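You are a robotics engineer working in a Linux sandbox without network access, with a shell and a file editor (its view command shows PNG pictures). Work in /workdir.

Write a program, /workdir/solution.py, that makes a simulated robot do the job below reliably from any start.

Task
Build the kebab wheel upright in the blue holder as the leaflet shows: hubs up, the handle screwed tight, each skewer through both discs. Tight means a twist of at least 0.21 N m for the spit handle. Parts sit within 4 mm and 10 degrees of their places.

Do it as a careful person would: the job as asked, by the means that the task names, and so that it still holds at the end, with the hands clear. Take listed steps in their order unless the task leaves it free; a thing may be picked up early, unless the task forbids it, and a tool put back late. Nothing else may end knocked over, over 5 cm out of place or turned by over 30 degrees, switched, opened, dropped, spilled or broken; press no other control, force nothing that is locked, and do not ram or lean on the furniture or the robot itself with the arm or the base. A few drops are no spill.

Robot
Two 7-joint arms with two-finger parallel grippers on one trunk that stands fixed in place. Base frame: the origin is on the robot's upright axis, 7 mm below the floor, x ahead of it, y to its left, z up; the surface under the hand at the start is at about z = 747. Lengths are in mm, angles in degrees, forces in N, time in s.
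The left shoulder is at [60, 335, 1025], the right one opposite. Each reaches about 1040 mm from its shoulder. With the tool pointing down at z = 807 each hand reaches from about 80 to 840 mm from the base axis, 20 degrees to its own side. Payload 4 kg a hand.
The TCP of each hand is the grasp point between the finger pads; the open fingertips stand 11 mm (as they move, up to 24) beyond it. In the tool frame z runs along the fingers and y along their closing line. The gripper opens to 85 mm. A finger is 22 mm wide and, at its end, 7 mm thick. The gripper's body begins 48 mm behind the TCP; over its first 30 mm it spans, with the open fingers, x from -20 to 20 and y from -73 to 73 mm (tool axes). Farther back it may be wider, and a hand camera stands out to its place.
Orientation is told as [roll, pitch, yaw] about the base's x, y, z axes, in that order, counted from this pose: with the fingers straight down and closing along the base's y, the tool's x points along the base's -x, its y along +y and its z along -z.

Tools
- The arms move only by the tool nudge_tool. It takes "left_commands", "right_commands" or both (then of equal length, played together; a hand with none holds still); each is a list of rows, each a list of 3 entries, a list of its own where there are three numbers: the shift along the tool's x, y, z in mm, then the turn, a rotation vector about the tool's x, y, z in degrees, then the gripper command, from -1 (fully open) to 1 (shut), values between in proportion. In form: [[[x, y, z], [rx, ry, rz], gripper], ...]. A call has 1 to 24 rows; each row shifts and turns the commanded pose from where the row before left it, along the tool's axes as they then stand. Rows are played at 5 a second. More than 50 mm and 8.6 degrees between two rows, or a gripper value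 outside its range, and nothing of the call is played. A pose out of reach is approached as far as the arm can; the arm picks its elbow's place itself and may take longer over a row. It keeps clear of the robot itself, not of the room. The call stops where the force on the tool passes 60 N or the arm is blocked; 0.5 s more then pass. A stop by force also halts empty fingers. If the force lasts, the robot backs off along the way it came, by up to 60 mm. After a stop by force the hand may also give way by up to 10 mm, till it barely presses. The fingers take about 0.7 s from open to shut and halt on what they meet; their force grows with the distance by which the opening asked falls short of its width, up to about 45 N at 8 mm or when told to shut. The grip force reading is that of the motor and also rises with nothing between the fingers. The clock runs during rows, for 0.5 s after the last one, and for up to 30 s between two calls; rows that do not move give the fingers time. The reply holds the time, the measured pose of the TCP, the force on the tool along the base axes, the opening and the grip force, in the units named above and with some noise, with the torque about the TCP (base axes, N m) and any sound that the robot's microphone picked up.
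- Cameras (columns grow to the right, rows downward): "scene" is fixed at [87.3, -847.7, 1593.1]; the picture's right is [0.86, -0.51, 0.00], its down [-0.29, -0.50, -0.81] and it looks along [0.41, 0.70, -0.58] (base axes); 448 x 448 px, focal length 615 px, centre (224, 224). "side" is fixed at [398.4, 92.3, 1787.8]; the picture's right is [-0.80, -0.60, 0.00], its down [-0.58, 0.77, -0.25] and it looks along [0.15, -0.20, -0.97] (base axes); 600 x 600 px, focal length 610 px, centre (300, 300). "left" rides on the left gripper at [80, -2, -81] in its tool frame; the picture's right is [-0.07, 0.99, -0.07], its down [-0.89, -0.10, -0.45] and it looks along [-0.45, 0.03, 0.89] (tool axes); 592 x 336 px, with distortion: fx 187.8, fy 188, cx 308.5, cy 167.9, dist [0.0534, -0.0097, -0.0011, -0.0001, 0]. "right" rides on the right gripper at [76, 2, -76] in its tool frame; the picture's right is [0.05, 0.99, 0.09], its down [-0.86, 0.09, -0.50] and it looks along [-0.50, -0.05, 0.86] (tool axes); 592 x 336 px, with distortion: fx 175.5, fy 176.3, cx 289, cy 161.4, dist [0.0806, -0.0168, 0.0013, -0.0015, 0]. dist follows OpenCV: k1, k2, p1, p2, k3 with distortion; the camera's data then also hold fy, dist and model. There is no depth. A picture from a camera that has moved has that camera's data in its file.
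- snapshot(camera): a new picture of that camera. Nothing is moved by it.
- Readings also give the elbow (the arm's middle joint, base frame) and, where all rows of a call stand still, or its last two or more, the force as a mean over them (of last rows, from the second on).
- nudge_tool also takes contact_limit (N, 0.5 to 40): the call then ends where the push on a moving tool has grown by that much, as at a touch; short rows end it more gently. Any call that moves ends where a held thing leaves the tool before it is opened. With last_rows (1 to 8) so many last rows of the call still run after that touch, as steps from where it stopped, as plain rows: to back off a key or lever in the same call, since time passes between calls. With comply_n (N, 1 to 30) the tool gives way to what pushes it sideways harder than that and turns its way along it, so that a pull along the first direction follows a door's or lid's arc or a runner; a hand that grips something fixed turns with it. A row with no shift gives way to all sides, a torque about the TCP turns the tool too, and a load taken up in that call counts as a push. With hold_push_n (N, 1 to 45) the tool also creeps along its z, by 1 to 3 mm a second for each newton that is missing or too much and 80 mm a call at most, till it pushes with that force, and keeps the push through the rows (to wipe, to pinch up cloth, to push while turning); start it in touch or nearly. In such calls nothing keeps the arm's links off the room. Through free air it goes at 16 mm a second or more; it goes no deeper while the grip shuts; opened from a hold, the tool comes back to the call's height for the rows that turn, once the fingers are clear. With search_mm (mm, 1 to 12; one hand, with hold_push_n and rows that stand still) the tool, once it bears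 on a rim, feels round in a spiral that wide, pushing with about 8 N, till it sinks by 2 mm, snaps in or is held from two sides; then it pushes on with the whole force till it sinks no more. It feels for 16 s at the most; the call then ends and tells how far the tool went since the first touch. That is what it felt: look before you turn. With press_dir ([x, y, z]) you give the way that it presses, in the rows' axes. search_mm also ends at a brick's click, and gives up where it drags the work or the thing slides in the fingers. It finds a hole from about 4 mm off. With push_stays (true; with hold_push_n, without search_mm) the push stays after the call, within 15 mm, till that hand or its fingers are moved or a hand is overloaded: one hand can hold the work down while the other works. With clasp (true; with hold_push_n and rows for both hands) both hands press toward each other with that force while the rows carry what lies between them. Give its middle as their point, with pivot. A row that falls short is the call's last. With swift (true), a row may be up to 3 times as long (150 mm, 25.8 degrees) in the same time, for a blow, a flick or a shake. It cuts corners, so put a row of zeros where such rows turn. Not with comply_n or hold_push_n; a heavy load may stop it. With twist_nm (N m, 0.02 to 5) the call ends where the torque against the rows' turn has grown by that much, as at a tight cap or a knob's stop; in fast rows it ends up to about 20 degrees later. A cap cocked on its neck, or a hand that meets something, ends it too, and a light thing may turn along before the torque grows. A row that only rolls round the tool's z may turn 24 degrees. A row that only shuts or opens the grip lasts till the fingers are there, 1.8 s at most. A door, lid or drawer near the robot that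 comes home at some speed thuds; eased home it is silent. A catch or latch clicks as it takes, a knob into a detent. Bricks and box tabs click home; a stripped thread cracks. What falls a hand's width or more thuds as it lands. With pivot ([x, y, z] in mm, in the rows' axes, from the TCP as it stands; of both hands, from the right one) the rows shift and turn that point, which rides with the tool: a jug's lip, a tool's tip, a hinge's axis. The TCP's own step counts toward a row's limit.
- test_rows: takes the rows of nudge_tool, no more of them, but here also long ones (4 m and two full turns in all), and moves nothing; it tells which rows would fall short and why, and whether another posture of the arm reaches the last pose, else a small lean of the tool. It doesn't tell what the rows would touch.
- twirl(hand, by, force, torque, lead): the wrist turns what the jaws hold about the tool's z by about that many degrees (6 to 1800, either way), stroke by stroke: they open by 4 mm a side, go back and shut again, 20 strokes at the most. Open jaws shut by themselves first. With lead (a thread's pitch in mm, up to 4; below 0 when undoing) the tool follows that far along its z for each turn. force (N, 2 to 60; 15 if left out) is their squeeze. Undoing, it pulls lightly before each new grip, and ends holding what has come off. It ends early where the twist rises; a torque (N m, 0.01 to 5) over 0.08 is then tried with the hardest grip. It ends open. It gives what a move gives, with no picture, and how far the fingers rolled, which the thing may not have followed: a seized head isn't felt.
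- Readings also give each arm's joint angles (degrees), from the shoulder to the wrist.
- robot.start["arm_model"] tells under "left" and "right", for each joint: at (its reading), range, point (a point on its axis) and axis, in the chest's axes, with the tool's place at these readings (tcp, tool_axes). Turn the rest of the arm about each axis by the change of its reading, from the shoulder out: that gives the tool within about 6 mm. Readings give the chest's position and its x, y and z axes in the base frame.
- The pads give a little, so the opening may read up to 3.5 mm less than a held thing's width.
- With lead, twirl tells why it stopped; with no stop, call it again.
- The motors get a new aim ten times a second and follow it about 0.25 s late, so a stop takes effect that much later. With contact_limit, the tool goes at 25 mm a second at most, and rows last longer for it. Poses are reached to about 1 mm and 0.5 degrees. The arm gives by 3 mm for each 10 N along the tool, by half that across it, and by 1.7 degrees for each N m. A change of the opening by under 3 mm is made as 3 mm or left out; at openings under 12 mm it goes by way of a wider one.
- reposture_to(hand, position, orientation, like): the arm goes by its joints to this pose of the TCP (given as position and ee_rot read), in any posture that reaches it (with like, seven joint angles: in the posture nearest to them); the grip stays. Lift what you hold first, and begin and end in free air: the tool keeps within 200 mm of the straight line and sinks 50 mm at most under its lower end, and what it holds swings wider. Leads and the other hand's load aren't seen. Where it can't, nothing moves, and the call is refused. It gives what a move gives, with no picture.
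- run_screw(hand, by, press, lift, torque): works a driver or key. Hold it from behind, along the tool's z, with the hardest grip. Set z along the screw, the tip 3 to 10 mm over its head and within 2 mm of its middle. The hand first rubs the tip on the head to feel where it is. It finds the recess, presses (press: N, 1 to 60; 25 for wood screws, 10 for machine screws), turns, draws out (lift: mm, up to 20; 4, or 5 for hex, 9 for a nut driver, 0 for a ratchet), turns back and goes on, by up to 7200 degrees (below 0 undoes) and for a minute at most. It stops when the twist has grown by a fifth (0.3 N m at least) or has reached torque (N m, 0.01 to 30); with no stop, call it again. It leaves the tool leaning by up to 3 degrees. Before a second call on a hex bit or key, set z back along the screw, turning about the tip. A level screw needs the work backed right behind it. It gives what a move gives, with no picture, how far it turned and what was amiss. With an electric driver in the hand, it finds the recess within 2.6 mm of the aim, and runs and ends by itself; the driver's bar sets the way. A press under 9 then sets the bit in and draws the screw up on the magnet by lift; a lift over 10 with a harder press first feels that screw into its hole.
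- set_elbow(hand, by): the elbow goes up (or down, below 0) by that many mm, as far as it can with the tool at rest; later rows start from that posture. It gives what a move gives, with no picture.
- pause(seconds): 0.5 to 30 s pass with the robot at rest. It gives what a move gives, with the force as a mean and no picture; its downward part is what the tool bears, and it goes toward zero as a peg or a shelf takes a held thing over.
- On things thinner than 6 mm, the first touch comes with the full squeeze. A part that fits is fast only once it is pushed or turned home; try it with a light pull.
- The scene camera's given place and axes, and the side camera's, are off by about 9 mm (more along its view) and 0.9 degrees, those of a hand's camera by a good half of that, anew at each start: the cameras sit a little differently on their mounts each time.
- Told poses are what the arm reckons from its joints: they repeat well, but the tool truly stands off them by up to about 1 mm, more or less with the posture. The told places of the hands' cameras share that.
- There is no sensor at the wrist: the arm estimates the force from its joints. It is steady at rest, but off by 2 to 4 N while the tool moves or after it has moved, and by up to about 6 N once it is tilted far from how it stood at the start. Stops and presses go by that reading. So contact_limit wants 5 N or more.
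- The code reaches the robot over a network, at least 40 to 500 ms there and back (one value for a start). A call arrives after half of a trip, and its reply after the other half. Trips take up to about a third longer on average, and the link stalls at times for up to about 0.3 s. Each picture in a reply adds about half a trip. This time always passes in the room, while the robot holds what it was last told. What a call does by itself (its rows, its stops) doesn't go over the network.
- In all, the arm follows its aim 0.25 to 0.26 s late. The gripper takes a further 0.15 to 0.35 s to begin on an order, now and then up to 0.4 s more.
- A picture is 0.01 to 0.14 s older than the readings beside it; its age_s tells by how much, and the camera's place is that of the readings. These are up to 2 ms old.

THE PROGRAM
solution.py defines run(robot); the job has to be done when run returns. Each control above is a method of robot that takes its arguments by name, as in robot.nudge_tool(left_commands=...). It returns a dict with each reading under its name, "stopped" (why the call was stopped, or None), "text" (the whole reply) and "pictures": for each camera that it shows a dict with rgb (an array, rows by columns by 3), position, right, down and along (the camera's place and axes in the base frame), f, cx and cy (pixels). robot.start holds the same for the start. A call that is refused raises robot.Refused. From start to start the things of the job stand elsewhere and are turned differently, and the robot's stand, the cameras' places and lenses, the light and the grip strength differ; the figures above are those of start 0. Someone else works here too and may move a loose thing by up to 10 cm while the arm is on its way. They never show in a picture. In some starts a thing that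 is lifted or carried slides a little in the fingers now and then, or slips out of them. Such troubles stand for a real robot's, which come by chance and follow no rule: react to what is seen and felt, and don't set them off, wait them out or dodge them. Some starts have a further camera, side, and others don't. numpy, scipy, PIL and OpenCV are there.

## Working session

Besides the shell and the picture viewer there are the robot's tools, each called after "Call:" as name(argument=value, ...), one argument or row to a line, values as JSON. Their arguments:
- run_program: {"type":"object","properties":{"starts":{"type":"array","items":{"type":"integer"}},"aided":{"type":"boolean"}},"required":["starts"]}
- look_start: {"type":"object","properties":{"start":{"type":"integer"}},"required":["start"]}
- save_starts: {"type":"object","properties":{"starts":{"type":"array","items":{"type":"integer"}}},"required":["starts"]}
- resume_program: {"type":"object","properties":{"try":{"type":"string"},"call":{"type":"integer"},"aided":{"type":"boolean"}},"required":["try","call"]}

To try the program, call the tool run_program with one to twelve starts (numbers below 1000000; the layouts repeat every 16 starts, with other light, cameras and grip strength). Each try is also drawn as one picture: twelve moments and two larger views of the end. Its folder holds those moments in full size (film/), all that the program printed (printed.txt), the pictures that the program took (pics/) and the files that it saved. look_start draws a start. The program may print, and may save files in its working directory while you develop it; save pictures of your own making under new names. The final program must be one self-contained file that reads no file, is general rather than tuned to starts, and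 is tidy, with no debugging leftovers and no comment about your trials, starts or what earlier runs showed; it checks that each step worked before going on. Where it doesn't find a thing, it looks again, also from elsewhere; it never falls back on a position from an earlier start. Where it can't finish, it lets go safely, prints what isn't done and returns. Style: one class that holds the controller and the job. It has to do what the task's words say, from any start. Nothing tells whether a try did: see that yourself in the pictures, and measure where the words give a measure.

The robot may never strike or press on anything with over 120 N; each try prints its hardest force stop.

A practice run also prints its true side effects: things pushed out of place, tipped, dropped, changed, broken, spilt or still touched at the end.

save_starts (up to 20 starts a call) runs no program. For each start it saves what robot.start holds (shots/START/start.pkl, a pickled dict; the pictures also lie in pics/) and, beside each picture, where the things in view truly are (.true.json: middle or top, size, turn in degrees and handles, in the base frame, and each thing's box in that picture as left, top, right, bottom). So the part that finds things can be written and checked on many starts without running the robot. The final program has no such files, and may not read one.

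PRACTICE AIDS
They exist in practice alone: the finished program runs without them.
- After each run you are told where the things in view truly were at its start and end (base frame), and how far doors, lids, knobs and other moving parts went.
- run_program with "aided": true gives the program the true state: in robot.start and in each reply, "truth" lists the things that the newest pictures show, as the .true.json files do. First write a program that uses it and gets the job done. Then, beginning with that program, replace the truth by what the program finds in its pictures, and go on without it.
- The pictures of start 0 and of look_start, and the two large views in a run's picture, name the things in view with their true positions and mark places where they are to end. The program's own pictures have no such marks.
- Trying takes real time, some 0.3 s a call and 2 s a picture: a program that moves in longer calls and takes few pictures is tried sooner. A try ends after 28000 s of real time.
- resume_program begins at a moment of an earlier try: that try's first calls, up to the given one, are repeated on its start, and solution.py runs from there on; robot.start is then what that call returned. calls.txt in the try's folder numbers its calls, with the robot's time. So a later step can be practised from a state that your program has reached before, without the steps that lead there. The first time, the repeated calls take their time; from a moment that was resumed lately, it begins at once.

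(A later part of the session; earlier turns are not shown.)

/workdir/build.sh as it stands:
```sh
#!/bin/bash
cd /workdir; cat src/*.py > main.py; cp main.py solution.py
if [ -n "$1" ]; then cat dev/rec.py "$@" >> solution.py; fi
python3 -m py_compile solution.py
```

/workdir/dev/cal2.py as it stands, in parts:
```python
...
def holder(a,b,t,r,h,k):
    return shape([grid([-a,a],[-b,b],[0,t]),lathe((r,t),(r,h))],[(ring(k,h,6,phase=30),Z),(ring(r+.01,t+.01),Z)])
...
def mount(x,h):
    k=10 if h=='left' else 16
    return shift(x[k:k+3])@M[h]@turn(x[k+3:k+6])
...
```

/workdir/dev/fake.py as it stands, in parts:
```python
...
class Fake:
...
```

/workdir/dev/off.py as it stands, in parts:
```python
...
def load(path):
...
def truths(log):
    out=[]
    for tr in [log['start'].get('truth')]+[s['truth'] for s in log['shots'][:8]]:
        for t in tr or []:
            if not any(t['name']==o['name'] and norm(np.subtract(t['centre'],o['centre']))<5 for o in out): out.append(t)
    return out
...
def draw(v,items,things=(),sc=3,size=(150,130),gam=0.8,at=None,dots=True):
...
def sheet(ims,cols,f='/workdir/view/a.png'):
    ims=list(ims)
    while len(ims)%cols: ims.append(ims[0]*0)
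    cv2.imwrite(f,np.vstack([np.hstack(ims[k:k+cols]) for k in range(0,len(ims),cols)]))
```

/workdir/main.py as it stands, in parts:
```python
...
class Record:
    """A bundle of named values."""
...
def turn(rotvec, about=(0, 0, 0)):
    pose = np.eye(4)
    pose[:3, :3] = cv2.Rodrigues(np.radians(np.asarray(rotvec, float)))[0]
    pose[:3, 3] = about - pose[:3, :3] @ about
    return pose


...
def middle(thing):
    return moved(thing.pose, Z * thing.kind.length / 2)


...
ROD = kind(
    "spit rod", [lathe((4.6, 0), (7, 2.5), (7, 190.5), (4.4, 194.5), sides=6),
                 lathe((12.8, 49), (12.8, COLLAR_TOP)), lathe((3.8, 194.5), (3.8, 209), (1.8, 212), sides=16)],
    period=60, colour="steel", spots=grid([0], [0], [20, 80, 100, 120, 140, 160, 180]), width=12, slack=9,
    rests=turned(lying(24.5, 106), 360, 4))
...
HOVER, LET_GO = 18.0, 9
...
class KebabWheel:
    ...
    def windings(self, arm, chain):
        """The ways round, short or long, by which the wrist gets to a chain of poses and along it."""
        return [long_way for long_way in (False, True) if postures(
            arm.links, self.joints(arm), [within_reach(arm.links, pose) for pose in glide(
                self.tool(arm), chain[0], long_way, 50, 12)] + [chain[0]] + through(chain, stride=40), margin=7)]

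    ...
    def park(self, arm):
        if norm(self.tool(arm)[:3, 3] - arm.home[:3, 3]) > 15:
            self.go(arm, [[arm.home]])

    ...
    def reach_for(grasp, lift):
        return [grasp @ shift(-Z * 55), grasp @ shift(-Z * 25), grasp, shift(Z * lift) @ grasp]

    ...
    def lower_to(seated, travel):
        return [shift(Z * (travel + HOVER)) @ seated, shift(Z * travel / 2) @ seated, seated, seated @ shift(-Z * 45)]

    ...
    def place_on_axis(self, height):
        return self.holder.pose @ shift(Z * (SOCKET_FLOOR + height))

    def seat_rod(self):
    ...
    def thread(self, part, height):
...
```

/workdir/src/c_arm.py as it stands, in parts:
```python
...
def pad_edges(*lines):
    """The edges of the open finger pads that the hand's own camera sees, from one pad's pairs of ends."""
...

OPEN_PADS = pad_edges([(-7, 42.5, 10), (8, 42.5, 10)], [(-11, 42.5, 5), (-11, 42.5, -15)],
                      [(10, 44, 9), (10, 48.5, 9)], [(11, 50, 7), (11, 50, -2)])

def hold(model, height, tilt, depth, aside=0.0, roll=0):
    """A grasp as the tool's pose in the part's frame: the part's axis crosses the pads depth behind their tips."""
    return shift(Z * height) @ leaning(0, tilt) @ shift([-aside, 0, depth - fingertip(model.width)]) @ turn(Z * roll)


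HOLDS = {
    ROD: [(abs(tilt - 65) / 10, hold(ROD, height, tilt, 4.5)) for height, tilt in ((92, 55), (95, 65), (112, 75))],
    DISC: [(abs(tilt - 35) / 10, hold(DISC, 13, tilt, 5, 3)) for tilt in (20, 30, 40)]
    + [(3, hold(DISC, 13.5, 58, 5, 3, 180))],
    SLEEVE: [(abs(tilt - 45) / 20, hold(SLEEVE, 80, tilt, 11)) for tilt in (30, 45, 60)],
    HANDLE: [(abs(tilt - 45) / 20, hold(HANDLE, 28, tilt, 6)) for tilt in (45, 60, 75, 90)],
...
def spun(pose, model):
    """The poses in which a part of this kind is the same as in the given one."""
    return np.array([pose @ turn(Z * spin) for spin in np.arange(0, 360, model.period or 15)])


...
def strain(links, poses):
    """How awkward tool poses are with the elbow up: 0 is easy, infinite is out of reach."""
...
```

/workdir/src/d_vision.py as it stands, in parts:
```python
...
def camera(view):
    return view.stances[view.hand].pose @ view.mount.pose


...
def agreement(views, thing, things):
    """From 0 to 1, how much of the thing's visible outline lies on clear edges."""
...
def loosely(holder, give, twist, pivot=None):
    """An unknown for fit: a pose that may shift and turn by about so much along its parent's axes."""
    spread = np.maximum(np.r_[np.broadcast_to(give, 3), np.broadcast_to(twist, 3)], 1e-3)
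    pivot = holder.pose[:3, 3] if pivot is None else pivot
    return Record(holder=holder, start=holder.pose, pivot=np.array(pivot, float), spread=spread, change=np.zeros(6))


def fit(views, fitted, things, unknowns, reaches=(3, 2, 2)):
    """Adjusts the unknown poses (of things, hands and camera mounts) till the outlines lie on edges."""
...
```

```bash
cd /workdir && cat src/g_hand.py src/z_run.py dev/rec.py dev/h_stack.py dev/fake.py dev/off.py
```

```text
    # ------------------------------------------------------------ picking up

    @staticmethod
    def reach_for(grasp, lift):
        return [grasp @ shift(-Z * 55), grasp @ shift(-Z * 25), grasp, shift(Z * lift) @ grasp]

    @staticmethod
    def lower_to(seated, travel):
        return [shift(Z * (travel + HOVER)) @ seated, shift(Z * travel / 2) @ seated, seated, seated @ shift(-Z * 45)]

    def choose_grasp(self, part, seat, travel, lift):
        """Brings the hand that suits best in front of the part. Returns it and its grasp in the part's frame."""
        model, options = part.kind, []
        spins = spun(np.eye(4), SLEEVE if model is DISC else model)
        for arm, (dislike, grasp) in itertools.product(self.arms, HOLDS[model]):
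            places = np.array([self.lower_to(pose @ grasp, travel) for pose in seat @ spins])
            costs = self.costs(arm, places, model.width + LET_GO, ignore=[part], alone=True)
            placing = next((costs[i] for i in np.argsort(costs)[:8]
                            if np.isfinite(costs[i]) and self.windings(arm, places[i])), None)
            if placing is not None:
                picks = np.array([self.reach_for(pose, lift) for pose in part.pose @ spins @ grasp])
                costs = self.costs(arm, picks, model.width + model.slack, ignore=[part], alone=True)
                options += zip(costs + placing + dislike, itertools.repeat(arm), spins @ grasp, picks)
        for cost, arm, grasp, chain in sorted(options, key=lambda option: option[0])[:40]:
            arm.opening = model.width + model.slack
            path = np.isfinite(cost) and self.route(arm, chain)
            if path:
                self.set_opening(arm, arm.opening)
                self.follow(arm, path)
                return arm, grasp
            arm.opening = self.width(arm)
        raise Trouble(f"no hand can take the {model.name}")

    def pick(self, part, seat, travel):
        model = part.kind
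        lift = 65 if part.pose[2, 2] > 0.9 and model.length > 90 else 35
        for arm in self.arms:
            self.park(arm)
        arm, grasp = self.choose_grasp(part, seat, travel, lift)
        if self.measure(part, self.look(arm)) < 0.25:
            raise Trouble(f"the {model.name} is no longer where it was")
        start, _, grasping, lifted = self.reach_for(part.pose @ grasp, lift)
        self.follow(arm, through([self.tool(arm), start, grasping @ shift(-Z * 30)], stride=10), rest=0)
        self.play(arm, glide(self.tool(arm), grasping, stride=5), contact_limit=10)
        if norm(self.tool(arm)[:3, 3] - grasping[:3, 3]) > 4:
            raise Trouble(f"the hand met something at the {model.name}")
        self.set_opening(arm, 0)
        if not -4 < self.width(arm) - model.width < 3:
            raise Trouble(f"the fingers missed the {model.name}")
        part.pose, part.hand, arm.load = inv(self.tool(arm)) @ part.pose, arm.name, part
        part.pinch = moved(inv(grasp), Z * moved(grasp, Z * (fingertip(model.width) - 7))[2])
        part.pose = shift(-Y * moved(part.pose @ grasp, part.pinch)[1]) @ part.pose
        self.follow(arm, glide(self.tool(arm), lifted, stride=8))
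        return arm

    # ------------------------------------------------------------ putting in place

    def let_go(self, arm):
        part = arm.load
        part.pose, part.hand, part.views, arm.load = self.tool(arm) @ part.pose, None, [], None
        self.set_opening(arm, part.kind.width + LET_GO)
        self.follow(arm, glide(self.tool(arm), self.tool(arm) @ shift(-Z * 45), stride=9))

    def freedom(self, thing):
        """How far a thing of the assembly may be from where it is thought to be."""
        if thing is self.holder:
            return loosely(thing, 0.7, 0)
        if thing is self.rod:
            return loosely(thing, [0.7, 0.7, 1], [1, 1, 1], moved(thing.pose, Z * 20))
        return loosely(thing, [2, 2, 1], [1, 1, 5 * bool(thing.kind.period)], middle(thing))

    def sight(self, arm, targets):
        """Measures the held part, if any, and the targets with both cameras."""
        part, other = arm.load, self.other(arm)
        views = self.look(arm, other)
        unknowns = [loosely(views[0].stances[other.name], 0.5, 0.03)] + [self.freedom(thing) for thing in targets]
        if part:
            unknowns.append(loosely(part, [3, 0.4, 3], [2, 4, 2], part.pinch))
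        fit(views, [unknown.holder for unknown in unknowns[1:]], self.things, unknowns, (4, 3, 2, 2))
        return views

    def aim(self, arm, targets, entry):
        """Lines the held part up with entry(), a pose that follows the targets, just short of it."""
        for _ in range(4):
            self.sight(arm, targets)
            part = self.tool(arm) @ arm.load.pose
            goal = matching(entry(), part, arm.load.kind)
            error = inv(goal) @ part
            if norm(error[:2, 3]) < 1.5 and norm(turn_of(error)) < 2:
                break
            self.settle(arm, goal @ shift(Z * 10) @ inv(arm.load.pose))
        self.settle(arm, goal @ shift(Z * 3) @ inv(arm.load.pose))
        return goal

    def lower(self, arm, stops, limit=9):
        """Moves the held part through the poses till it touches. Returns how far it stays above the last."""
        path = through([self.tool(arm), *(stop @ inv(arm.load.pose) for stop in stops)], stride=8)
        self.play(arm, path, contact_limit=limit)
        return (self.tool(arm) @ arm.load.pose)[2, 3] - stops[-1][2, 3]

    def bring(self, part, seat, travel):
        """Picks the part up and holds it over its seat, with the other hand's camera looking on from the side."""
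        arm = self.pick(part, seat, travel)
        chains = np.array([self.lower_to(pose @ inv(part.pose), travel) for pose in spun(seat, part.kind)])
        chain = chains[self.go(arm, chains, self.costs(arm, chains, part.kind.width + LET_GO))]
        if self.width(self.other(arm)) < 80:
            self.set_opening(self.other(arm), FULLY_OPEN)
        self.watch(self.other(arm), moved(seat, grid([0], [0], [travel - 10, travel + 3, travel + HOVER + 10])), 25,
                   across=moved(chain[0], arm.mount.pose[:3, 3]) - seat[:3, 3],
                   extra=[Record(kind=gripper(FULLY_OPEN), pose=pose) for pose in chain])
        return arm

    def place_on_axis(self, height):
        return self.holder.pose @ shift(Z * (SOCKET_FLOOR + height))

    def seat_rod(self):
        travel = SOCKET_MOUTH - SOCKET_FLOOR
        arm = self.bring(self.rod, self.place_on_axis(0), travel)
        entry = self.aim(arm, [self.holder], lambda: self.place_on_axis(travel))
        left = self.lower(arm, [entry @ shift(-Z * (travel + 12))])
        if left > 17:
            raise Trouble("the rod doesn't go in")
        self.let_go(arm)
        self.sight(arm, [self.holder, self.rod])

    def thread(self, part, height):
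        travel = ROD.length - height
        arm = self.bring(part, self.place_on_axis(height), travel)
        entry = self.aim(arm, [self.rod], lambda: self.rod.pose @ shift(Z * ROD.length))
        seat = matching(self.rod.pose @ shift(Z * (height - 5)), entry, part.kind)
        if self.lower(arm, [seat]) > 10:
            raise Trouble(f"the {part.kind.name} doesn't go on")
        self.let_go(arm)
        self.sight(arm, [self.rod, part])


def run(robot):
    KebabWheel(robot).build()


# ======== DEV ONLY
import pickle, time, traceback, sys
np.set_printoptions(suppress=True, precision=2, linewidth=200)
class Rec:
    def __init__(s, robot):
        s.r = robot; s.start = robot.start; s.Refused = robot.Refused; s.n = 0; s.calls = []; s.lines = []; s.fits = []
        s.truth = robot.start.get('truth') or []; s.t0 = time.time(); s.t = 0; s.depth = 0; s.prev = None
    def say(s, *a):
        s.lines.append(f'{s.n:4d} {s.t:5.0f} ' + ' ' * s.depth + ' '.join(str(round(float(x), 2) if isinstance(x, (float, np.floating)) else x) for x in a))
    def __getattr__(s, name):
        def call(**kw):
            r = getattr(s.r, name)(**kw); s.n += 1; s.t = r.get('t', s.t)
            if name == 'snapshot':
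                new = r.get('truth') or []
                s.truth = new + [t for t in s.truth if t not in new] * (s.prev == 'snapshot')
            s.prev = name
            keep = {k: v for k, v in r.items() if k != 'truth' or name == 'snapshot'}
            keep['pictures'] = {c: {k: v for k, v in p.items() if k != 'rgb'} for c, p in r.get('pictures', {}).items()}
            s.calls.append((name, kw, keep))
            odd = [l[:260] for l in r['text'].split('\n') if l and not l.startswith(('t:', 'left_', 'right_', 'chest', 'left joints', 'right joints'))]
            if odd and name != 'snapshot': s.say('!', name, odd)
            return r
        return call
    def save(s, **extra):
        pickle.dump(dict(start=s.start, calls=s.calls, fits=s.fits, **extra), open('log.pkl', 'wb'))
        open('diag.txt', 'w').write('\n'.join(s.lines) + '\n')
        print('real s', round(time.time() - s.t0), 'cpu', round(time.process_time()))
def true_of(rec, job, thing):
    pose = job.tool(job.arms[thing.hand == 'right']) @ thing.pose if thing.hand else thing.pose
    c = moved(pose, Z * thing.kind.length / 2)
    same = [t for t in rec.truth if t['name'] == thing.kind.name]
    return pose, c, min(same, key=lambda t: norm(c - t['centre'])) if same else None
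def tell(rec, job, thing):
    pose, c, t = true_of(rec, job, thing)
    s = f'{thing.kind.name.split()[-1]}{"*" if thing.hand else ""} {(c - job.holder.pose[:3, 3]).round(1)} tilt {angle_between(pose[:3, 2], Z):.1f} yaw {wrap(heading(pose[:, 0]) - heading(job.holder.pose[:, 0]), thing.kind.period or 1):.1f}'
    if t: s += f' ERR {(c - t["centre"]).round(1)} ttilt {t["tilt"]} tyaw {wrap(t["yaw"] - heading(job.holder.pose[:, 0]), thing.kind.period or 1):.0f}'
    return s
def stance(job, arm):
    p = job.tool(arm); z = p[:3, 2]
    return f'{arm.name} {(p[:3, 3] - job.holder.pose[:3, 3]).round(0)} az {heading(-z):.0f} tilt {angle_between(-z, Z):.0f} cam {heading(p[:, 0]):.0f} w {job.width(arm)} F {job.reading[arm.name + "_ft_force"]}'
def wrap_method(rec, job, name, after=None):
    if not hasattr(job, name): return
    f = getattr(job, name)
    def g(*a, **k):
        if not after: rec.say('>', name, *[x.kind.name for x in a if hasattr(x, 'kind')]); rec.depth += 1
        try: r = f(*a, **k)
        except Trouble as e: rec.say('TROUBLE in', name, e); raise
        finally: rec.depth -= not after
        if after: rec.say(name, *after(r, *a, **k))
        return r
    setattr(job, name, g)
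def instrument(robot):
    rec = Rec(robot); job = KebabWheel(rec); look = job.look
    def look2(*arms):
        views = look(*arms)
        for i, v in enumerate(views): v.n = rec.n - len(views) + 1 + i
        return views
    job.look = look2
    for n in 'survey seat_rod thread pick bring screw_handle skewer recover inspect'.split(): wrap_method(rec, job, n)
    W = lambda n, f: wrap_method(rec, job, n, f)
    W('choose_grasp', lambda r, *a, **k: [stance(job, r[0]), job.joints(r[0]).round()])
    W('measure', lambda r, part, views: [r, tell(rec, job, part)])
    W('watch', lambda r, arm, *a, **k: [stance(job, arm)])
    W('set_opening', lambda r, arm, o: [stance(job, arm)])
    W('lower', lambda r, arm, *a, **k: [r, stance(job, arm)])
    W('sight', lambda r, arm, targets, *a, **k: [f'\n                {agreement(r, t, job.things):.2f} ' + tell(rec, job, t) for t in [arm.load] * bool(arm.load) + list(targets)])
    return rec, job
def run(robot):
    rec, job = instrument(robot)
    try:
        job.survey()
        job.seat_rod()
        job.thread(job.discs[0], 58)
        job.thread(job.sleeve, 77)
        job.thread(job.discs[1], 177)
        print('all done')
    except Trouble as e: print('TROUBLE', e)
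    except Exception: print(traceback.format_exc()[-600:])
    finally: rec.save()
"""kinematic stand-in for the robot with perfect sight, to check planning code offline"""
import pickle, sys
sys.path.insert(0,'/workdir')
import solution
from solution import *
solution.fit=lambda *a,**k:None
solution.agreement=lambda *a,**k:0.6
class Fake:
    class Refused(Exception): pass
    def __init__(s,k):
        s.start=pickle.load(open(f'/workdir/shots/{k}/start.pkl','rb'));s.r=dict(s.start);s.rec,s.job=instrument(s);s.rows=0;j=s.job
        W=pickle.load(open('/workdir/dev/worlds.pkl','rb'))[k];K={m.name:m for m in (HOLDER,ROD,DISC,SLEEVE,HANDLE,SKEWER,BLOCK,CRADLE,PEG,LEAFLET)}
        j.things=[Record(kind=K[n],pose=p,hand=None,views=[]) for n,p in W];of=lambda m:[t for t in j.things if t.kind is m]
        j.holder,=of(HOLDER);j.rod,=of(ROD);j.sleeve,=of(SLEEVE);j.handle,=of(HANDLE);j.discs=of(DISC);j.skewers=of(SKEWER);j.bench=j.holder.pose[2,3];j.headroom=85
    def snapshot(s,camera):
        arm=s.job.arms[camera=='right'];c=s.job.tool(arm)@arm.told_mount
        return dict(pictures={camera:dict(s.start['pictures'][camera],position=c[:3,3],right=c[:3,0],along=c[:3,2])},stopped=None,text='')
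    def put(s,arm,pose,q):
        s.r=dict(s.r);s.r[arm.name+'_position']=pose[:3,3].tolist();s.r[arm.name+'_ee_rot']=Rotation.from_matrix((pose@turn(-Y*180))[:3,:3]).as_euler('xyz',degrees=True).tolist();s.r[arm.name+'_joint angles']=list(q)
    def nudge_tool(s,**kw):
        s.r=dict(s.r,stopped=None,text='')
        for arm in s.job.arms:
            rows=kw.get(arm.name+'_commands')
            if not rows: continue
            assert 1<=len(rows)<=24;s.job.reading=s.r;pose=s.job.tool(arm);q=s.job.joints(arm);s.r['t']+=0.8+0.2*len(rows)
            for d,r,g in rows:
                assert norm(d)<=50 and (norm(r)<=8.6 or norm(r[:2])+norm(d)==0 and norm(r)<=24) and -1<=g<=1,(d,r,g)
                p=pose@shift(d)@turn(r);qq=postures(arm.links,q,[p],0);s.rows+=1
                if not qq: s.r['text']='out of reach';break
                pose,q=p,qq[0]
            s.put(arm,pose,q);w=(1-g)/2*85
            if g>0.9: w=(arm.load or min([t for t in s.job.things if hasattr(t.kind,'width') and not t.hand],key=lambda t:norm(moved(t.pose,t.kind.points)-moved(pose,Z*18),axis=1).min())).kind.width
            s.r[arm.name+'_gripper_width']=w
        return s.r
"""offline access to logged runs"""
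import pickle, sys, time, glob
sys.path.insert(0,'/workdir')
from main import *
import main
np.set_printoptions(suppress=True,precision=2,linewidth=200)
def load(path):
    log=pickle.load(open(f'/workdir/runs/{path}/log.pkl','rb'))
    job=KebabWheel(Record(start=log['start'])); views=[]; last=None
    for s in log['shots']:
        if s['cam'] not in ('left','right'): continue
        job.reading=s['reading']
        if last is None or last['t']!=s['reading']['t']:
            st={a.name:Record(pose=job.tool(a),opening=round(job.width(a)),hand=None) for a in job.arms}
        last=s['reading']
        v=view_of(s['pic'],job.arms[s['cam']=='right'],st); v.n=s['n']; v.truth=s['truth']; views.append(v)
    return log,job,views
def truths(log):
    out=[]
    for tr in [log['start'].get('truth')]+[s['truth'] for s in log['shots'][:8]]:
        for t in tr or []:
            if not any(t['name']==o['name'] and norm(np.subtract(t['centre'],o['centre']))<5 for o in out): out.append(t)
    return out
def centre(t): return moved(t.pose,Z*t.kind.length/2)
def draw(v,items,things=(),sc=3,size=(150,130),gam=0.8,at=None,dots=True):
    pts=np.vstack([contour(v,t.kind,placed(v,t),400,blockers_of(v,t,things))[1] for t in items]+[np.zeros((0,2))])
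    c=(pts.min(0)+pts.max(0))/2 if len(pts) else np.array([296,168])
    if at is not None: c=project(v,at)
    if size is None: size=(592,336);c=np.array(size)/2
    o=c-np.array(size)/2
    im=cv2.warpAffine(v.rgb[...,::-1],np.array([[sc,0,-o[0]*sc],[0,sc,-o[1]*sc]]),(int(size[0]*sc),int(size[1]*sc)),flags=cv2.INTER_CUBIC)
    im=(255*(im/255.)**gam).astype(np.uint8)
    for p in (pts-o)*sc if dots else []: cv2.circle(im,(round(p[0]),round(p[1])),0,(0,255,0),-1)
    cv2.putText(im,f'{getattr(v,"n","")}{v.hand[0]}',(3,12),0,0.4,(0,255,255))
    return im
def sheet(ims,cols,f='/workdir/view/a.png'):
    ims=list(ims)
    while len(ims)%cols: ims.append(ims[0]*0)
    cv2.imwrite(f,np.vstack([np.hstack(ims[k:k+cols]) for k in range(0,len(ims),cols)]))
```

```bash
cd /workdir && cat dev/t3.py dev/t4.py dev/t5.py dev/crop.py; ls runs runs/005_start0; cat runs/005_start0/printed.txt | head -30
```

```text
exec(open('/workdir/dev/off.py').read())
C=pickle.load(open('dev/cal5.pkl','rb'))
for k in map(int,sys.argv[1].split(',')):
    log,job,views=load(f'005_start{k}');t=time.time();T=truths(log)
    job.calibrate(views)
    print(k,'bench err',round(job.bench-C[k]['bench'],1),job.holder.pose[:2,3]-C[k]['holder'][:2,3],[a.mount.pose[:3,3]-m[:3,3] for a,m in zip(job.arms,C[k]['mounts'])],round(time.time()-t,1))
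    for name in sys.argv[2:]:
        model=globals()[name];n={'DISC':2,'SKEWER':6}.get(name,1);t=time.time()
        F=job.search(views,model,model.rests,*WORKSPACE,n)
        tr=[x for x in T if x['name']==model.name] or [dict(centre=np.mean([x['centre'] for x in T if x['name']=='kebab skewer'],0))];line=''
        for f in F[:n+2]:
            c=middle(f) if model is not LEAFLET else moved(f.pose,[96,0,132])
            e=min((c-x['centre'] for x in tr),key=norm)
            line+=f' | {f.clearness:.2f} {f.tint:.2f} '+(f'{e.round(1)}' if norm(e)<12 and n<6 else f'{norm(e):.0f}')
        print('  ',name,round(time.time()-t),line)
exec(open('/workdir/dev/off.py').read())
C=pickle.load(open('dev/cal5.pkl','rb'));W={}
for k in map(int,sys.argv[1].split(',')):
    log,job,views=load(f'005_start{k}');t=time.time();T=truths(log)
    job.take_stock(views);W[k]=[(t.kind.name,t.pose) for t in job.things]
    e=lambda t:min((middle(t)-x['centre'] for x in T if x['name']==t.kind.name),key=norm).round(1)
    print(k,round(job.bench-C[k]['bench'],1),round(job.holder.pose[2,3]-C[k]['bench'],1),*[e(t) for t in (*job.discs,job.sleeve,job.rod,job.handle)],abs(np.array([e(t) for t in job.skewers])).max(0),round(time.time()-t))
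pickle.dump(W,open(sys.argv[2],'wb'))
exec(open('/workdir/dev/off.py').read())
C=pickle.load(open('dev/cal5.pkl','rb'));ims=[];R=[];R2=[]
for k in range(12):
    log,job,views=load(f'005_start{k}')
    for a,m in zip(job.arms,C[k]['mounts']):
        a.mount.pose=m;V=[v for v in views if v.hand==a.name];p=Record(kind=OPEN_PADS,pose=np.eye(4),hand=a.name)
        fit(V,[p],[],[loosely(p,2,0.3)],(4,3,2))
        rows=[]
        for v in V:
            P,px,n=contour(v,OPEN_PADS,placed(v,p),500);way,cl=edges_near(v,px,n,3);q=px+way[:,None]*n
            P,px,n=contour(v,OPEN_PADS,v.stances[v.hand].pose,500)
            pull=np.column_stack([((project(v,P+0.1*ax)-px)*n).sum(1)*10 for ax in v.stances[v.hand].pose[:3,:3].T])
            d=(((q-px)*n).sum(1)/(pull**2).sum(1))[:,None]*pull;d[cl<0.4]=np.nan;rows.append(d.reshape(8,16,3))
        R.append(np.nanmedian(np.concatenate(rows,1),1))
        if k in (2,5): ims+=[draw(V[1],[p],sc=4,size=(90,90),at=moved(V[1].stances[a.name].pose,[0,s*45,0])) for s in (-1,1)]
R=np.array(R);R[:,4:,1]*=-1;M=np.nanmedian(R,0);print((M[:4]+M[4:])/2);print(norm(np.nanstd(R,0),axis=1))
sheet(ims,4)
import sys, cv2, numpy as np
# usage: crop.py out cols scale file:x0,y0,w,h ...
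out,cols,sc=sys.argv[1],int(sys.argv[2]),float(sys.argv[3]); ims=[]
for a in sys.argv[4:]:
    f,*r=a.split(':'); im=cv2.imread(f)
    if r: x,y,w,h=map(int,r[0].split(',')); im=im[y:y+h,x:x+w]
    im=cv2.resize(im,None,fx=sc,fy=sc,interpolation=cv2.INTER_CUBIC if sc>=1 else cv2.INTER_AREA)
    cv2.putText(im,f.split('/')[-1][:-4],(4,16),0,0.5,(0,255,255),1); ims.append(im)
H=max(i.shape[0] for i in ims); W=max(i.shape[1] for i in ims)
ims=[np.pad(i,((0,H-i.shape[0]),(0,W-i.shape[1]),(0,0))) for i in ims]
while len(ims)%cols: ims.append(ims[0]*0)
cv2.imwrite(out,np.vstack([np.hstack(ims[k:k+cols]) for k in range(0,len(ims),cols)]))
runs:
002_start5
003_start0
004_start1
005_start0
005_start1
005_start10
005_start11
005_start2
005_start3
005_start4
005_start5
005_start6
005_start7
005_start8
005_start9

runs/005_start0:
calls.txt
film
film.png
log.pkl
pics
printed.txt
solution.py
4 [ -7.5   5.1 -15.   96.5   0.9  78.4 137.3]
4 [ -8.6   5.1 -16.3  97.1   1.3  77.8 137.2]
real s 48 cpu 1
```

View /workdir/start0/pics/000_scene.png

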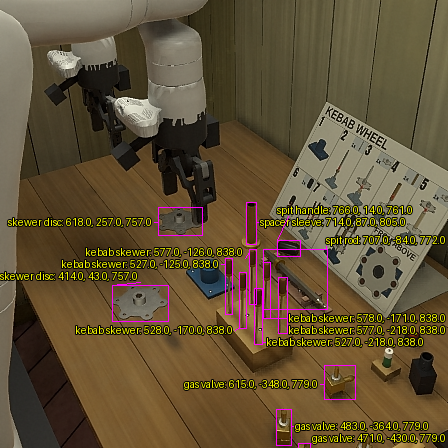

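```bash
cd /workdir && python3 - <<'E'
s=open('src/c_arm.py').read()
old=s[s.index('OPEN_PADS = pad_edges'):s.index('def hold(')]
s=s.replace(old,'''OPEN_PADS = pad_edges([(-7, 42.3, 10.1), (8, 42.3, 10.1)], [(-10.9, 42.7, 5), (-10.9, 42.7, -15)],
                      [(10, 44, 9), (10, 48.5, 9)], [(10.7, 49.6, 7), (10.7, 49.6, -2)])


''')
open('src/c_arm.py','w').write(s)
E
./build.sh dev/h_stack.py; export OMP_NUM_THREADS=1 OPENBLAS_NUM_THREADS=1; (python3 dev/t3.py 0,1,2,3,4,5 > /tmp/a.txt &  python3 dev/t3.py 6,7,8,9,10,11 > /tmp/b.txt; wait); cat /tmp/a.txt /tmp/b.txt
```

```text
0 bench err 0.8 [0.17 0.11] [array([ 0.33, -0.2 ,  0.63]), array([ 0.26, -0.95, -0.07])] 8.4
1 bench err 1.3 [0.02 0.  ] [array([ 0.62, -1.01,  0.61]), array([ 0.32, -0.52, -1.  ])] 8.6
2 bench err 2.3 [-0.67  0.66] [array([ 0.29, -0.41, -0.02]), array([ 0.38, -0.36, -2.11])] 8.5
3 bench err 0.9 [ 0.04 -0.23] [array([ 0.57,  0.1 , -0.74]), array([-0.85, -0.91, -0.72])] 8.3
4 bench err 1.0 [0.32 0.21] [array([ 0.34, -0.66,  0.58]), array([ 0.62, -0.89,  0.33])] 8.2
5 bench err 2.1 [-0.6   0.32] [array([-0.01, -0.03, -0.88]), array([ 0.54, -1.68, -1.61])] 8.4
6 bench err 0.1 [0.38 0.45] [array([-0.21, -1.23,  1.18]), array([-0.01, -0.36,  0.72])] 8.3
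7 bench err 1.2 [0.02 0.21] [array([ 0.63, -0.07,  0.69]), array([-0.13, -0.37, -1.41])] 8.3
8 bench err 1.2 [0.04 0.02] [array([ 0.13, -0.62,  0.56]), array([ 0.58, -0.18, -0.25])] 9.2
9 bench err 0.2 [-0.29 -0.21] [array([-0.02,  0.2 ,  0.07]), array([-0.99, -0.32,  0.72])] 8.9
10 bench err 0.5 [-0.13  0.08] [array([ 0.67, -0.25,  0.46]), array([-0.52, -0.27, -0.73])] 8.1
11 bench err -0.0 [ 0.24 -0.28] [array([-0.97, -1.21, -0.97]), array([-1.69, -0.4 , -0.2 ])] 8.0
```

```bash
cd /workdir && cat > dev/tf.py <<'E'
exec(open('/workdir/dev/fake.py').read())
import time
for k in map(int,sys.argv[1].split(',')):
    f=Fake(k);job=f.job;t=time.time()
    try:
        job.seat_rod()
        job.thread(job.discs[0], 58)
        job.thread(job.sleeve, 77)
        job.thread(job.discs[1], 177)
        print(k,'ok',round(time.time()-t),'sim',round(f.r['t']))
    except Trouble as e: print(k,'TROUBLE',e)
    if len(sys.argv)>2: print('\n'.join(f.rec.lines))
E
export OMP_NUM_THREADS=1 OPENBLAS_NUM_THREADS=1; python3 dev/tf.py 1 v 2>&1 | cut -c1-200 | tail -70
```

```text
1 TROUBLE no hand can take the spit rod
   0     0 > seat_rod
   0     0  > bring spit rod
   0     0   > pick spit rod
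   2     5    TROUBLE in choose_grasp no hand can take the spit rod
   2     5    TROUBLE in pick no hand can take the spit rod
   2     5   TROUBLE in bring no hand can take the spit rod
   2     5  TROUBLE in seat_rod no hand can take the spit rod
```

```bash
cd /workdir && cat > /tmp/d.py <<'E'
exec(open('/workdir/dev/fake.py').read())
f=Fake(1);self=job=f.job
for a in job.arms: job.park(a)
part=job.rod;model=ROD;seat=job.place_on_axis(0);travel=37;lift=35
print(job.holder.pose, part.pose)
spins = spun(np.eye(4), model)
for arm, (dislike, grasp) in itertools.product(self.arms, HOLDS[model]):
    places = np.array([self.lower_to(pose @ grasp, travel) for pose in seat @ spins])
    costs = self.costs(arm, places, model.width + LET_GO, ignore=[part], alone=True)
    print(arm.name,'place',strain(arm.links,places).max(1),costs,[self.windings(arm,p) for p in places])
    picks = np.array([self.reach_for(pose, lift) for pose in part.pose @ spins @ grasp])
    costs = self.costs(arm, picks, model.width + model.slack, ignore=[part], alone=True)
    print('   pick',strain(arm.links,picks).max(1),costs,picks[:,2,2,2])
E
python3 /tmp/d.py
```

```text
[[  0.    -1.    -0.   534.76]
 [  1.     0.     0.   105.16]
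 [ -0.    -0.     1.   741.85]
 [  0.     0.     0.     1.  ]] [[  1.     0.     0.   674.61]
 [  0.     0.    -1.   105.48]
 [ -0.     1.     0.   765.62]
 [  0.     0.     0.     1.  ]]
left place [ 0. inf  0. inf inf inf] [0.8 inf 0.8 inf inf inf] [[True], [], [False], [], [], []]
   pick [ inf  inf 1.11 0.08  inf  inf] [inf inf inf inf inf inf] [-0.   -0.71 -0.71 -0.    0.71  0.71]
left place [ 0. inf  0. inf inf inf] [0.94  inf 0.8   inf  inf  inf] [[True], [], [False], [], [], []]
   pick [inf inf  0.  0. inf inf] [inf inf inf inf inf inf] [-0.   -0.78 -0.78 -0.    0.78  0.78]
left place [ 0. inf  0. inf inf inf] [0.99  inf 0.8   inf  inf  inf] [[True], [], [False], [], [], []]
   pick [inf inf  0.  0. inf inf] [inf inf inf inf inf inf] [-0.   -0.84 -0.84 -0.    0.84  0.84]
right place [ inf 0.   0.05 0.    inf  inf] [ inf 0.8  0.85  inf  inf  inf] [[], [False], [False], [True], [], []]
   pick [ inf  inf 0.   1.23  inf  inf] [inf inf inf inf inf inf] [-0.   -0.71 -0.71 -0.    0.71  0.71]
right place [ inf 0.   0.53 0.    inf  inf] [ inf 0.8  1.33  inf  inf  inf] [[], [False], [False], [True], [], []]
   pick [ inf  inf 0.   1.36  inf  inf] [inf inf inf inf inf inf] [-0.   -0.78 -0.78 -0.    0.78  0.78]
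right place [ inf 0.02 0.91 0.    inf  inf] [ inf 0.82 1.71  inf  inf  inf] [[], [False], [], [True], [], []]
   pick [ inf  inf 0.   0.85  inf  inf] [inf inf inf inf inf inf] [-0.   -0.84 -0.84 -0.    0.84  0.84]
```

```bash
cd /workdir && cat > /tmp/d.py <<'E'
exec(open('/workdir/dev/off.py').read())
C=pickle.load(open('dev/cal5.pkl','rb'));W=pickle.load(open('dev/worlds.pkl','rb'));ims=[]
for k in (0,1,3,4,6,7):
    log,job,views=load(f'005_start{k}')
    for a,m in zip(job.arms,C[k]['mounts']): a.mount.pose=m
    p=[p for n,p in W[k] if n=='spit rod'][0]
    out=[]
    for s in range(0,60,10):
        t=Record(kind=ROD,pose=p@turn(Z*s),hand=None)
        fit(views,[t],[],[loosely(t,2,[0,0,2],middle(t))])
        out.append(agreement(views,t,[]))
    print(k,np.array(out),[x for x in truths(log) if x['name']=='spit rod'][0])
    if k<3:
        V=sorted(views,key=lambda v:norm(camera(v)[:3,3]-middle(t)))[:3]
        ims+=[draw(v,[t],sc=3,size=(170,170),dots=False) for v in V]
sheet(ims,3)
E
python3 /tmp/d.py; cat runs/004_start1/printed.txt | head -40
```

```text
0 [0.46 0.46 0.43 0.36 0.38 0.44] {'name': 'spit rod', 'centre': [707.0, -84.0, 772.0], 'size': [26.0, 26.0, 212.0], 'yaw': -1.0, 'tilt': 90, 'foot_top_z': [754.0, 789.0]}
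1 [0.42 0.4  0.33 0.29 0.37 0.41] {'name': 'spit rod', 'centre': [676.0, 0.0, 765.0], 'size': [26.0, 26.0, 212.0], 'yaw': 0.0, 'tilt': 90, 'foot_top_z': [748.0, 783.0]}
3 [0.52 0.5  0.46 0.38 0.43 0.49] {'name': 'spit rod', 'centre': [706.0, -78.0, 760.0], 'size': [26.0, 26.0, 212.0], 'yaw': 0.0, 'tilt': 90, 'foot_top_z': [742.0, 778.0]}
4 [0.47 0.48 0.42 0.35 0.42 0.45] {'name': 'spit rod', 'centre': [695.0, -135.0, 768.0], 'size': [26.0, 26.0, 212.0], 'yaw': -1.0, 'tilt': 90, 'foot_top_z': [750.0, 785.0]}
6 [0.51 0.51 0.46 0.41 0.42 0.47] {'name': 'spit rod', 'centre': [692.0, -202.0, 771.0], 'size': [26.0, 26.0, 212.0], 'yaw': -4.0, 'tilt': 90, 'foot_top_z': [753.0, 789.0]}
7 [0.47 0.43 0.43 0.32 0.41 0.45] {'name': 'spit rod', 'centre': [739.0, -39.0, 768.0], 'size': [26.0, 26.0, 212.0], 'yaw': 4.0, 'tilt': 90, 'foot_top_z': [750.0, 786.0]}
left hand would fall short: row 1 (row 1: joint 4, 6 at its end (1 is at the shoulder); short by 279.0 mm and 0.0 degrees; no clear posture reaches the last pose from here)
{'stopped': None, 'text': 'every row is in reach', 'every row is in reach': '', 'truth': [{'name': 'spit rod', 'centre': [676.0, 0.0, 765.0], 'size': [26.0, 26.0, 212.0], 'yaw': 0.0, 'tilt': 90, 'foot_top_z': [748.0, 783.0]}, {'name': 'skewer disc', 'centre': [424.0, 251.0, 750.0], 'size': [113.0, 106.0, 19.0], 'yaw': -144.0, 'tilt': 0, 'foot_top_z': [741.0, 760.0]}, {'name': 'skewer disc', 'centre': [571.0, 256.0, 750.0], 'size': [113.0, 106.0, 19.0], 'yaw': 65.0, 'tilt': 0, 'foot_top_z': [741.0, 760.0]}, {'name': 'spacer sleeve', 'centre': [680.0, 171.0, 799.0], 'size': [22.0, 22.0, 100.0], 'yaw': -90.0, 'tilt': 0, 'foot_top_z': [749.0, 849.0]}, {'name': 'kebab skewer', 'centre': [497.0, -44.0, 832.0], 'size': [13.0, 13.0, 170.0], 'yaw': -90.0, 'tilt': 1, 'foot_top_z':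 [747.0, 917.0]}, {'name': 'kebab skewer', 'centre': [547.0, -44.0, 832.0], 'size': [13.0, 13.0, 170.0], 'yaw': -90.0, 'tilt': 1, 'foot_top_z': [747.0, 917.0]}, {'name': 'kebab skewer', 'centre': [497.0, -89.0, 832.0], 'size': [13.0, 13.0, 170.0], 'yaw': -90.0, 'tilt': 1, 'foot_top_z': [747.0, 917.0]}, {'name': 'kebab skewer', 'centre': [547.0, -89.0, 832.0], 'size': [13.0, 13.0, 170.0], 'yaw': -90.0, 'tilt': 1, 'foot_top_z': [747.0, 917.0]}, {'name': 'kebab skewer', 'centre': [498.0, -136.0, 832.0], 'size': [13.0, 13.0, 170.0], 'yaw': -90.0, 'tilt': 1, 'foot_top_z': [747.0, 917.0]}, {'name': 'kebab skewer', 'centre': [548.0, -136.0, 832.0], 'size': [13.0, 13.0, 170.0], 'yaw': -90.0, 'tilt': 1, 'foot_top_z': [747.0, 917.0]}, {'name': 'spit handle', 'centre': [465.0, 126.0, 755.0], 'size': [28.0, 28.0, 45.0], 'yaw': 73.0, 'tilt': 90, 'foot_top_z': [741.0, 769.0]}, {'name': 'gas valve', 'centre': [510.0, -259.0, 773.0], 'size': [22.0, 51.0, 64.0], 'yaw': -88.0, 'tilt': 0, 'foot_top_z': [741.0, 805.0]}, {'name': 'gas valve', 'centre': [531.0, -322.0, 773.0], 'size': [22.0, 51.0, 64.0], 'yaw': -121.0, 'tilt': 0, 'foot_top_z': [741.0, 805.0]}, {'name': 'gas valve', 'centre': [505.0, -399.0, 773.0], 'size': [22.0, 51.0, 64.0], 'yaw': -127.0, 'tilt': 0, 'foot_top_z': [741.0, 805.0]}], 'pictures': {}}
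move right [ 420.  -60. 1000.] err [-0.1  0.5  0.1] [-0.1 -0.   0.3] [ 11.  26. -39.  87.  17.  72. 128.]
move left [ 444.8  134.5 1173.4] err [-0.8  -0.14  0.22] [0.1 0.2 0. ] [ -12.   93. -175.   98.   77.  111.  176.]
move left [ 439.9   65.  1096.6] err [ 0.33  0.36 -0.38] [-0.  -0.2 -0. ] [  -4.  104. -172.  109.   86.  109.  175.]
move right [ 420.  -60. 1000.] err [0.2 0.2 0.4] [ 0.1  0.2 -0.4] [ 24.  23. -19.  88.   7.  71.  46.]
move right [ 420.  -60. 1000.] err [-0.2  0.3 -0.5] [-0.2 -0.2  0.2] [ 24.  23. -19.  88.   8.  70.  46.]
-0.3 55.1 0.1
move right [ 420.  -60. 1000.] err [0.  0.  0.4] [0.5 0.  0.2] [ 24.  23. -19.  88.   7.  70.  47.]
0.3 30.3 0.0
move right [ 420.  -60. 1000.] err [-0.3 -0.5 -0.3] [-0.2  0.1 -0.2] [ 24.  23. -19.  88.   8.  71.  46.]
0.6 17.0 0.0
move right [ 420.  -60. 1000.] err [ 0.2  0.2 -0.1] [-0.2  0.1 -0.2] [ 24.  23. -19.  88.   8.  71.  46.]
1 0.0 22.3
move right [ 420.  -60. 1000.] err [0.  0.  0.7] [ 0.3 -0.3  0.2] [ 24.  23. -19.  88.   8.  70.  47.]
move left [ 444.8  134.5 1173.4] err [-0.8  -1.24  0.02] [0.2 0.2 0.2] [ -12.   93. -176.   98.   77.  112.  175.]
move right [ 400. -250. 1080.] err [-0.4 -0.4  0.2] [-0.3  0.2  0. ] [-10.   7. -26.  94.   3.  80. 153.]
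move right [ 399.8 -250.2 1080.2] err [-0.2 -0.2  0. ] [-0.   0.  -0.1] [-10.   7. -26.  94.   3.  80. 153.]
move right [ 399.8 -250.2 1080.2] err [-0.2 -0.1  0. ] [0. 0. 0.] [-10.   7. -26.  94.   3.  80. 153.]
move right [ 399.4 -250.5 1080.2] err [0.2 0.1 0. ] [0. 0. 0.] [-10.   7. -26.  94.   3.  80. 153.]
move right [ 399.2 -250.8 1080.2] err [0.4 0.4 0. ] [0. 0. 0.] [-10.   7. -26.  94.   3.  80. 153.]
move right [ 400.1 -249.9 1080.2] err [-0.5 -0.5  0. ] [0. 0. 0.] [-10.   7. -26.  94.   3.  80. 153.]
move left [ 450.  200. 1000.] err [2.1 0.4 0.1] [-0.3 -0.5 -0.1] [ -33.   74. -127.  111.   72.  100.  144.]
move left [540.  128.6 857.9] err [-0.25  0.05 -1.26] [ 0.1  0.4 -0.1] [ -26.   90. -110.  110.   97.   88.  147.]
move left [561.8 120.2 843.8] err [-0.08 -0.53  1.19] [ 0.  -0.3  0.2] [-10.  81. -98.  81.  82.  99. 108.]
move left [582.3 119.2 817.3] err [ 0.44  0.53 -0.17] [ 0.1  0.1 -0.2] [ -1.  82. -86.  48.  67. 106. 131.]
move left [533.4 132.3 843.8] err [-0.62  0.23 -0.7 ] [0. 0. 0.] [-13.  67. -80.  88.  67.  82.  39.]
move left [512.7 100.4 843.8] err [ 0.27 -0.02  1.1 ] [ 0.2 -0.1  0.2] [ -6.  58. -66.  89.  55.  70. -49.]
move left [544.6  79.7 843.8] err [ 0.22 -0.03 -0.31] [-0.1  0.  -0.1] [   4.   52.  -46.   80.   39.   64. -125.]
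move left [540.5  65.7 983.1] err [-0.48 -0.17 -0.21] [-0.1 -0.1  0.2] [ -1.  54. -76.  67.  52.  92. -12.]
move left [507.2 130.8 983.1] err [ 0.45 -0.1   0.09] [ 0.1  0.2 -0.1] [-13.  62. -97.  80.  62. 100. 108.]
move left [507.6 130.7 983.2] err [ 0.  -0.1  0. ] [0. 0. 0.] [-13.  62. -97.  80.  62. 100. 108.]
move left [615.5 269.2 900. ] err [-0.29  0.33 -0.6 ] [-0.2 -0.2 -0.1] [-10.  72. -73.  38.  55. 113. 152.]
move left [615.5 269.2 784.7] err [0.01 0.03 0.36] [0.1 0.1 0.2] [-12.  80. -70.  45.  58. 102. 149.]
move left [582.5 270.2 815.8] err [ 0.77 -0.03 -0.11] [ 0.1  0.1 -0.2] [-31.  64. -74.  98.  75.  68. 118.]
move left [551.5 270.9 822. ] err [-0.73 -0.63  0.1 ] [-0.3 -0.1 -0. ] [-35.  60. -72. 124. 107.  59.  82.]
move left [553.  276.  812.8] err [0.47 0.64 0.09] [-0.   0.1  0.2] [-30.  64. -72.  93.  64.  72.  25.]
move left [553.5 276.6 900. ] err [-0.4 -0.8 -0.4] [ 0.  -0.1 -0.1] [-30.  58. -77.  88.  56.  80.  30.]
move left [454.7 144.3 900. ] err [-0.25  0.08 -0.4 ] [ 0.1  0.1 -0.1] [-18.  56. -83. 100.  57.  79.  34.]
move left [454.7 144.3 841. ] err [ 0.15  0.58 -0.32] [-0.  -0.1  0.1] [-16.  61. -78. 104.  63.  73.  30.]
```

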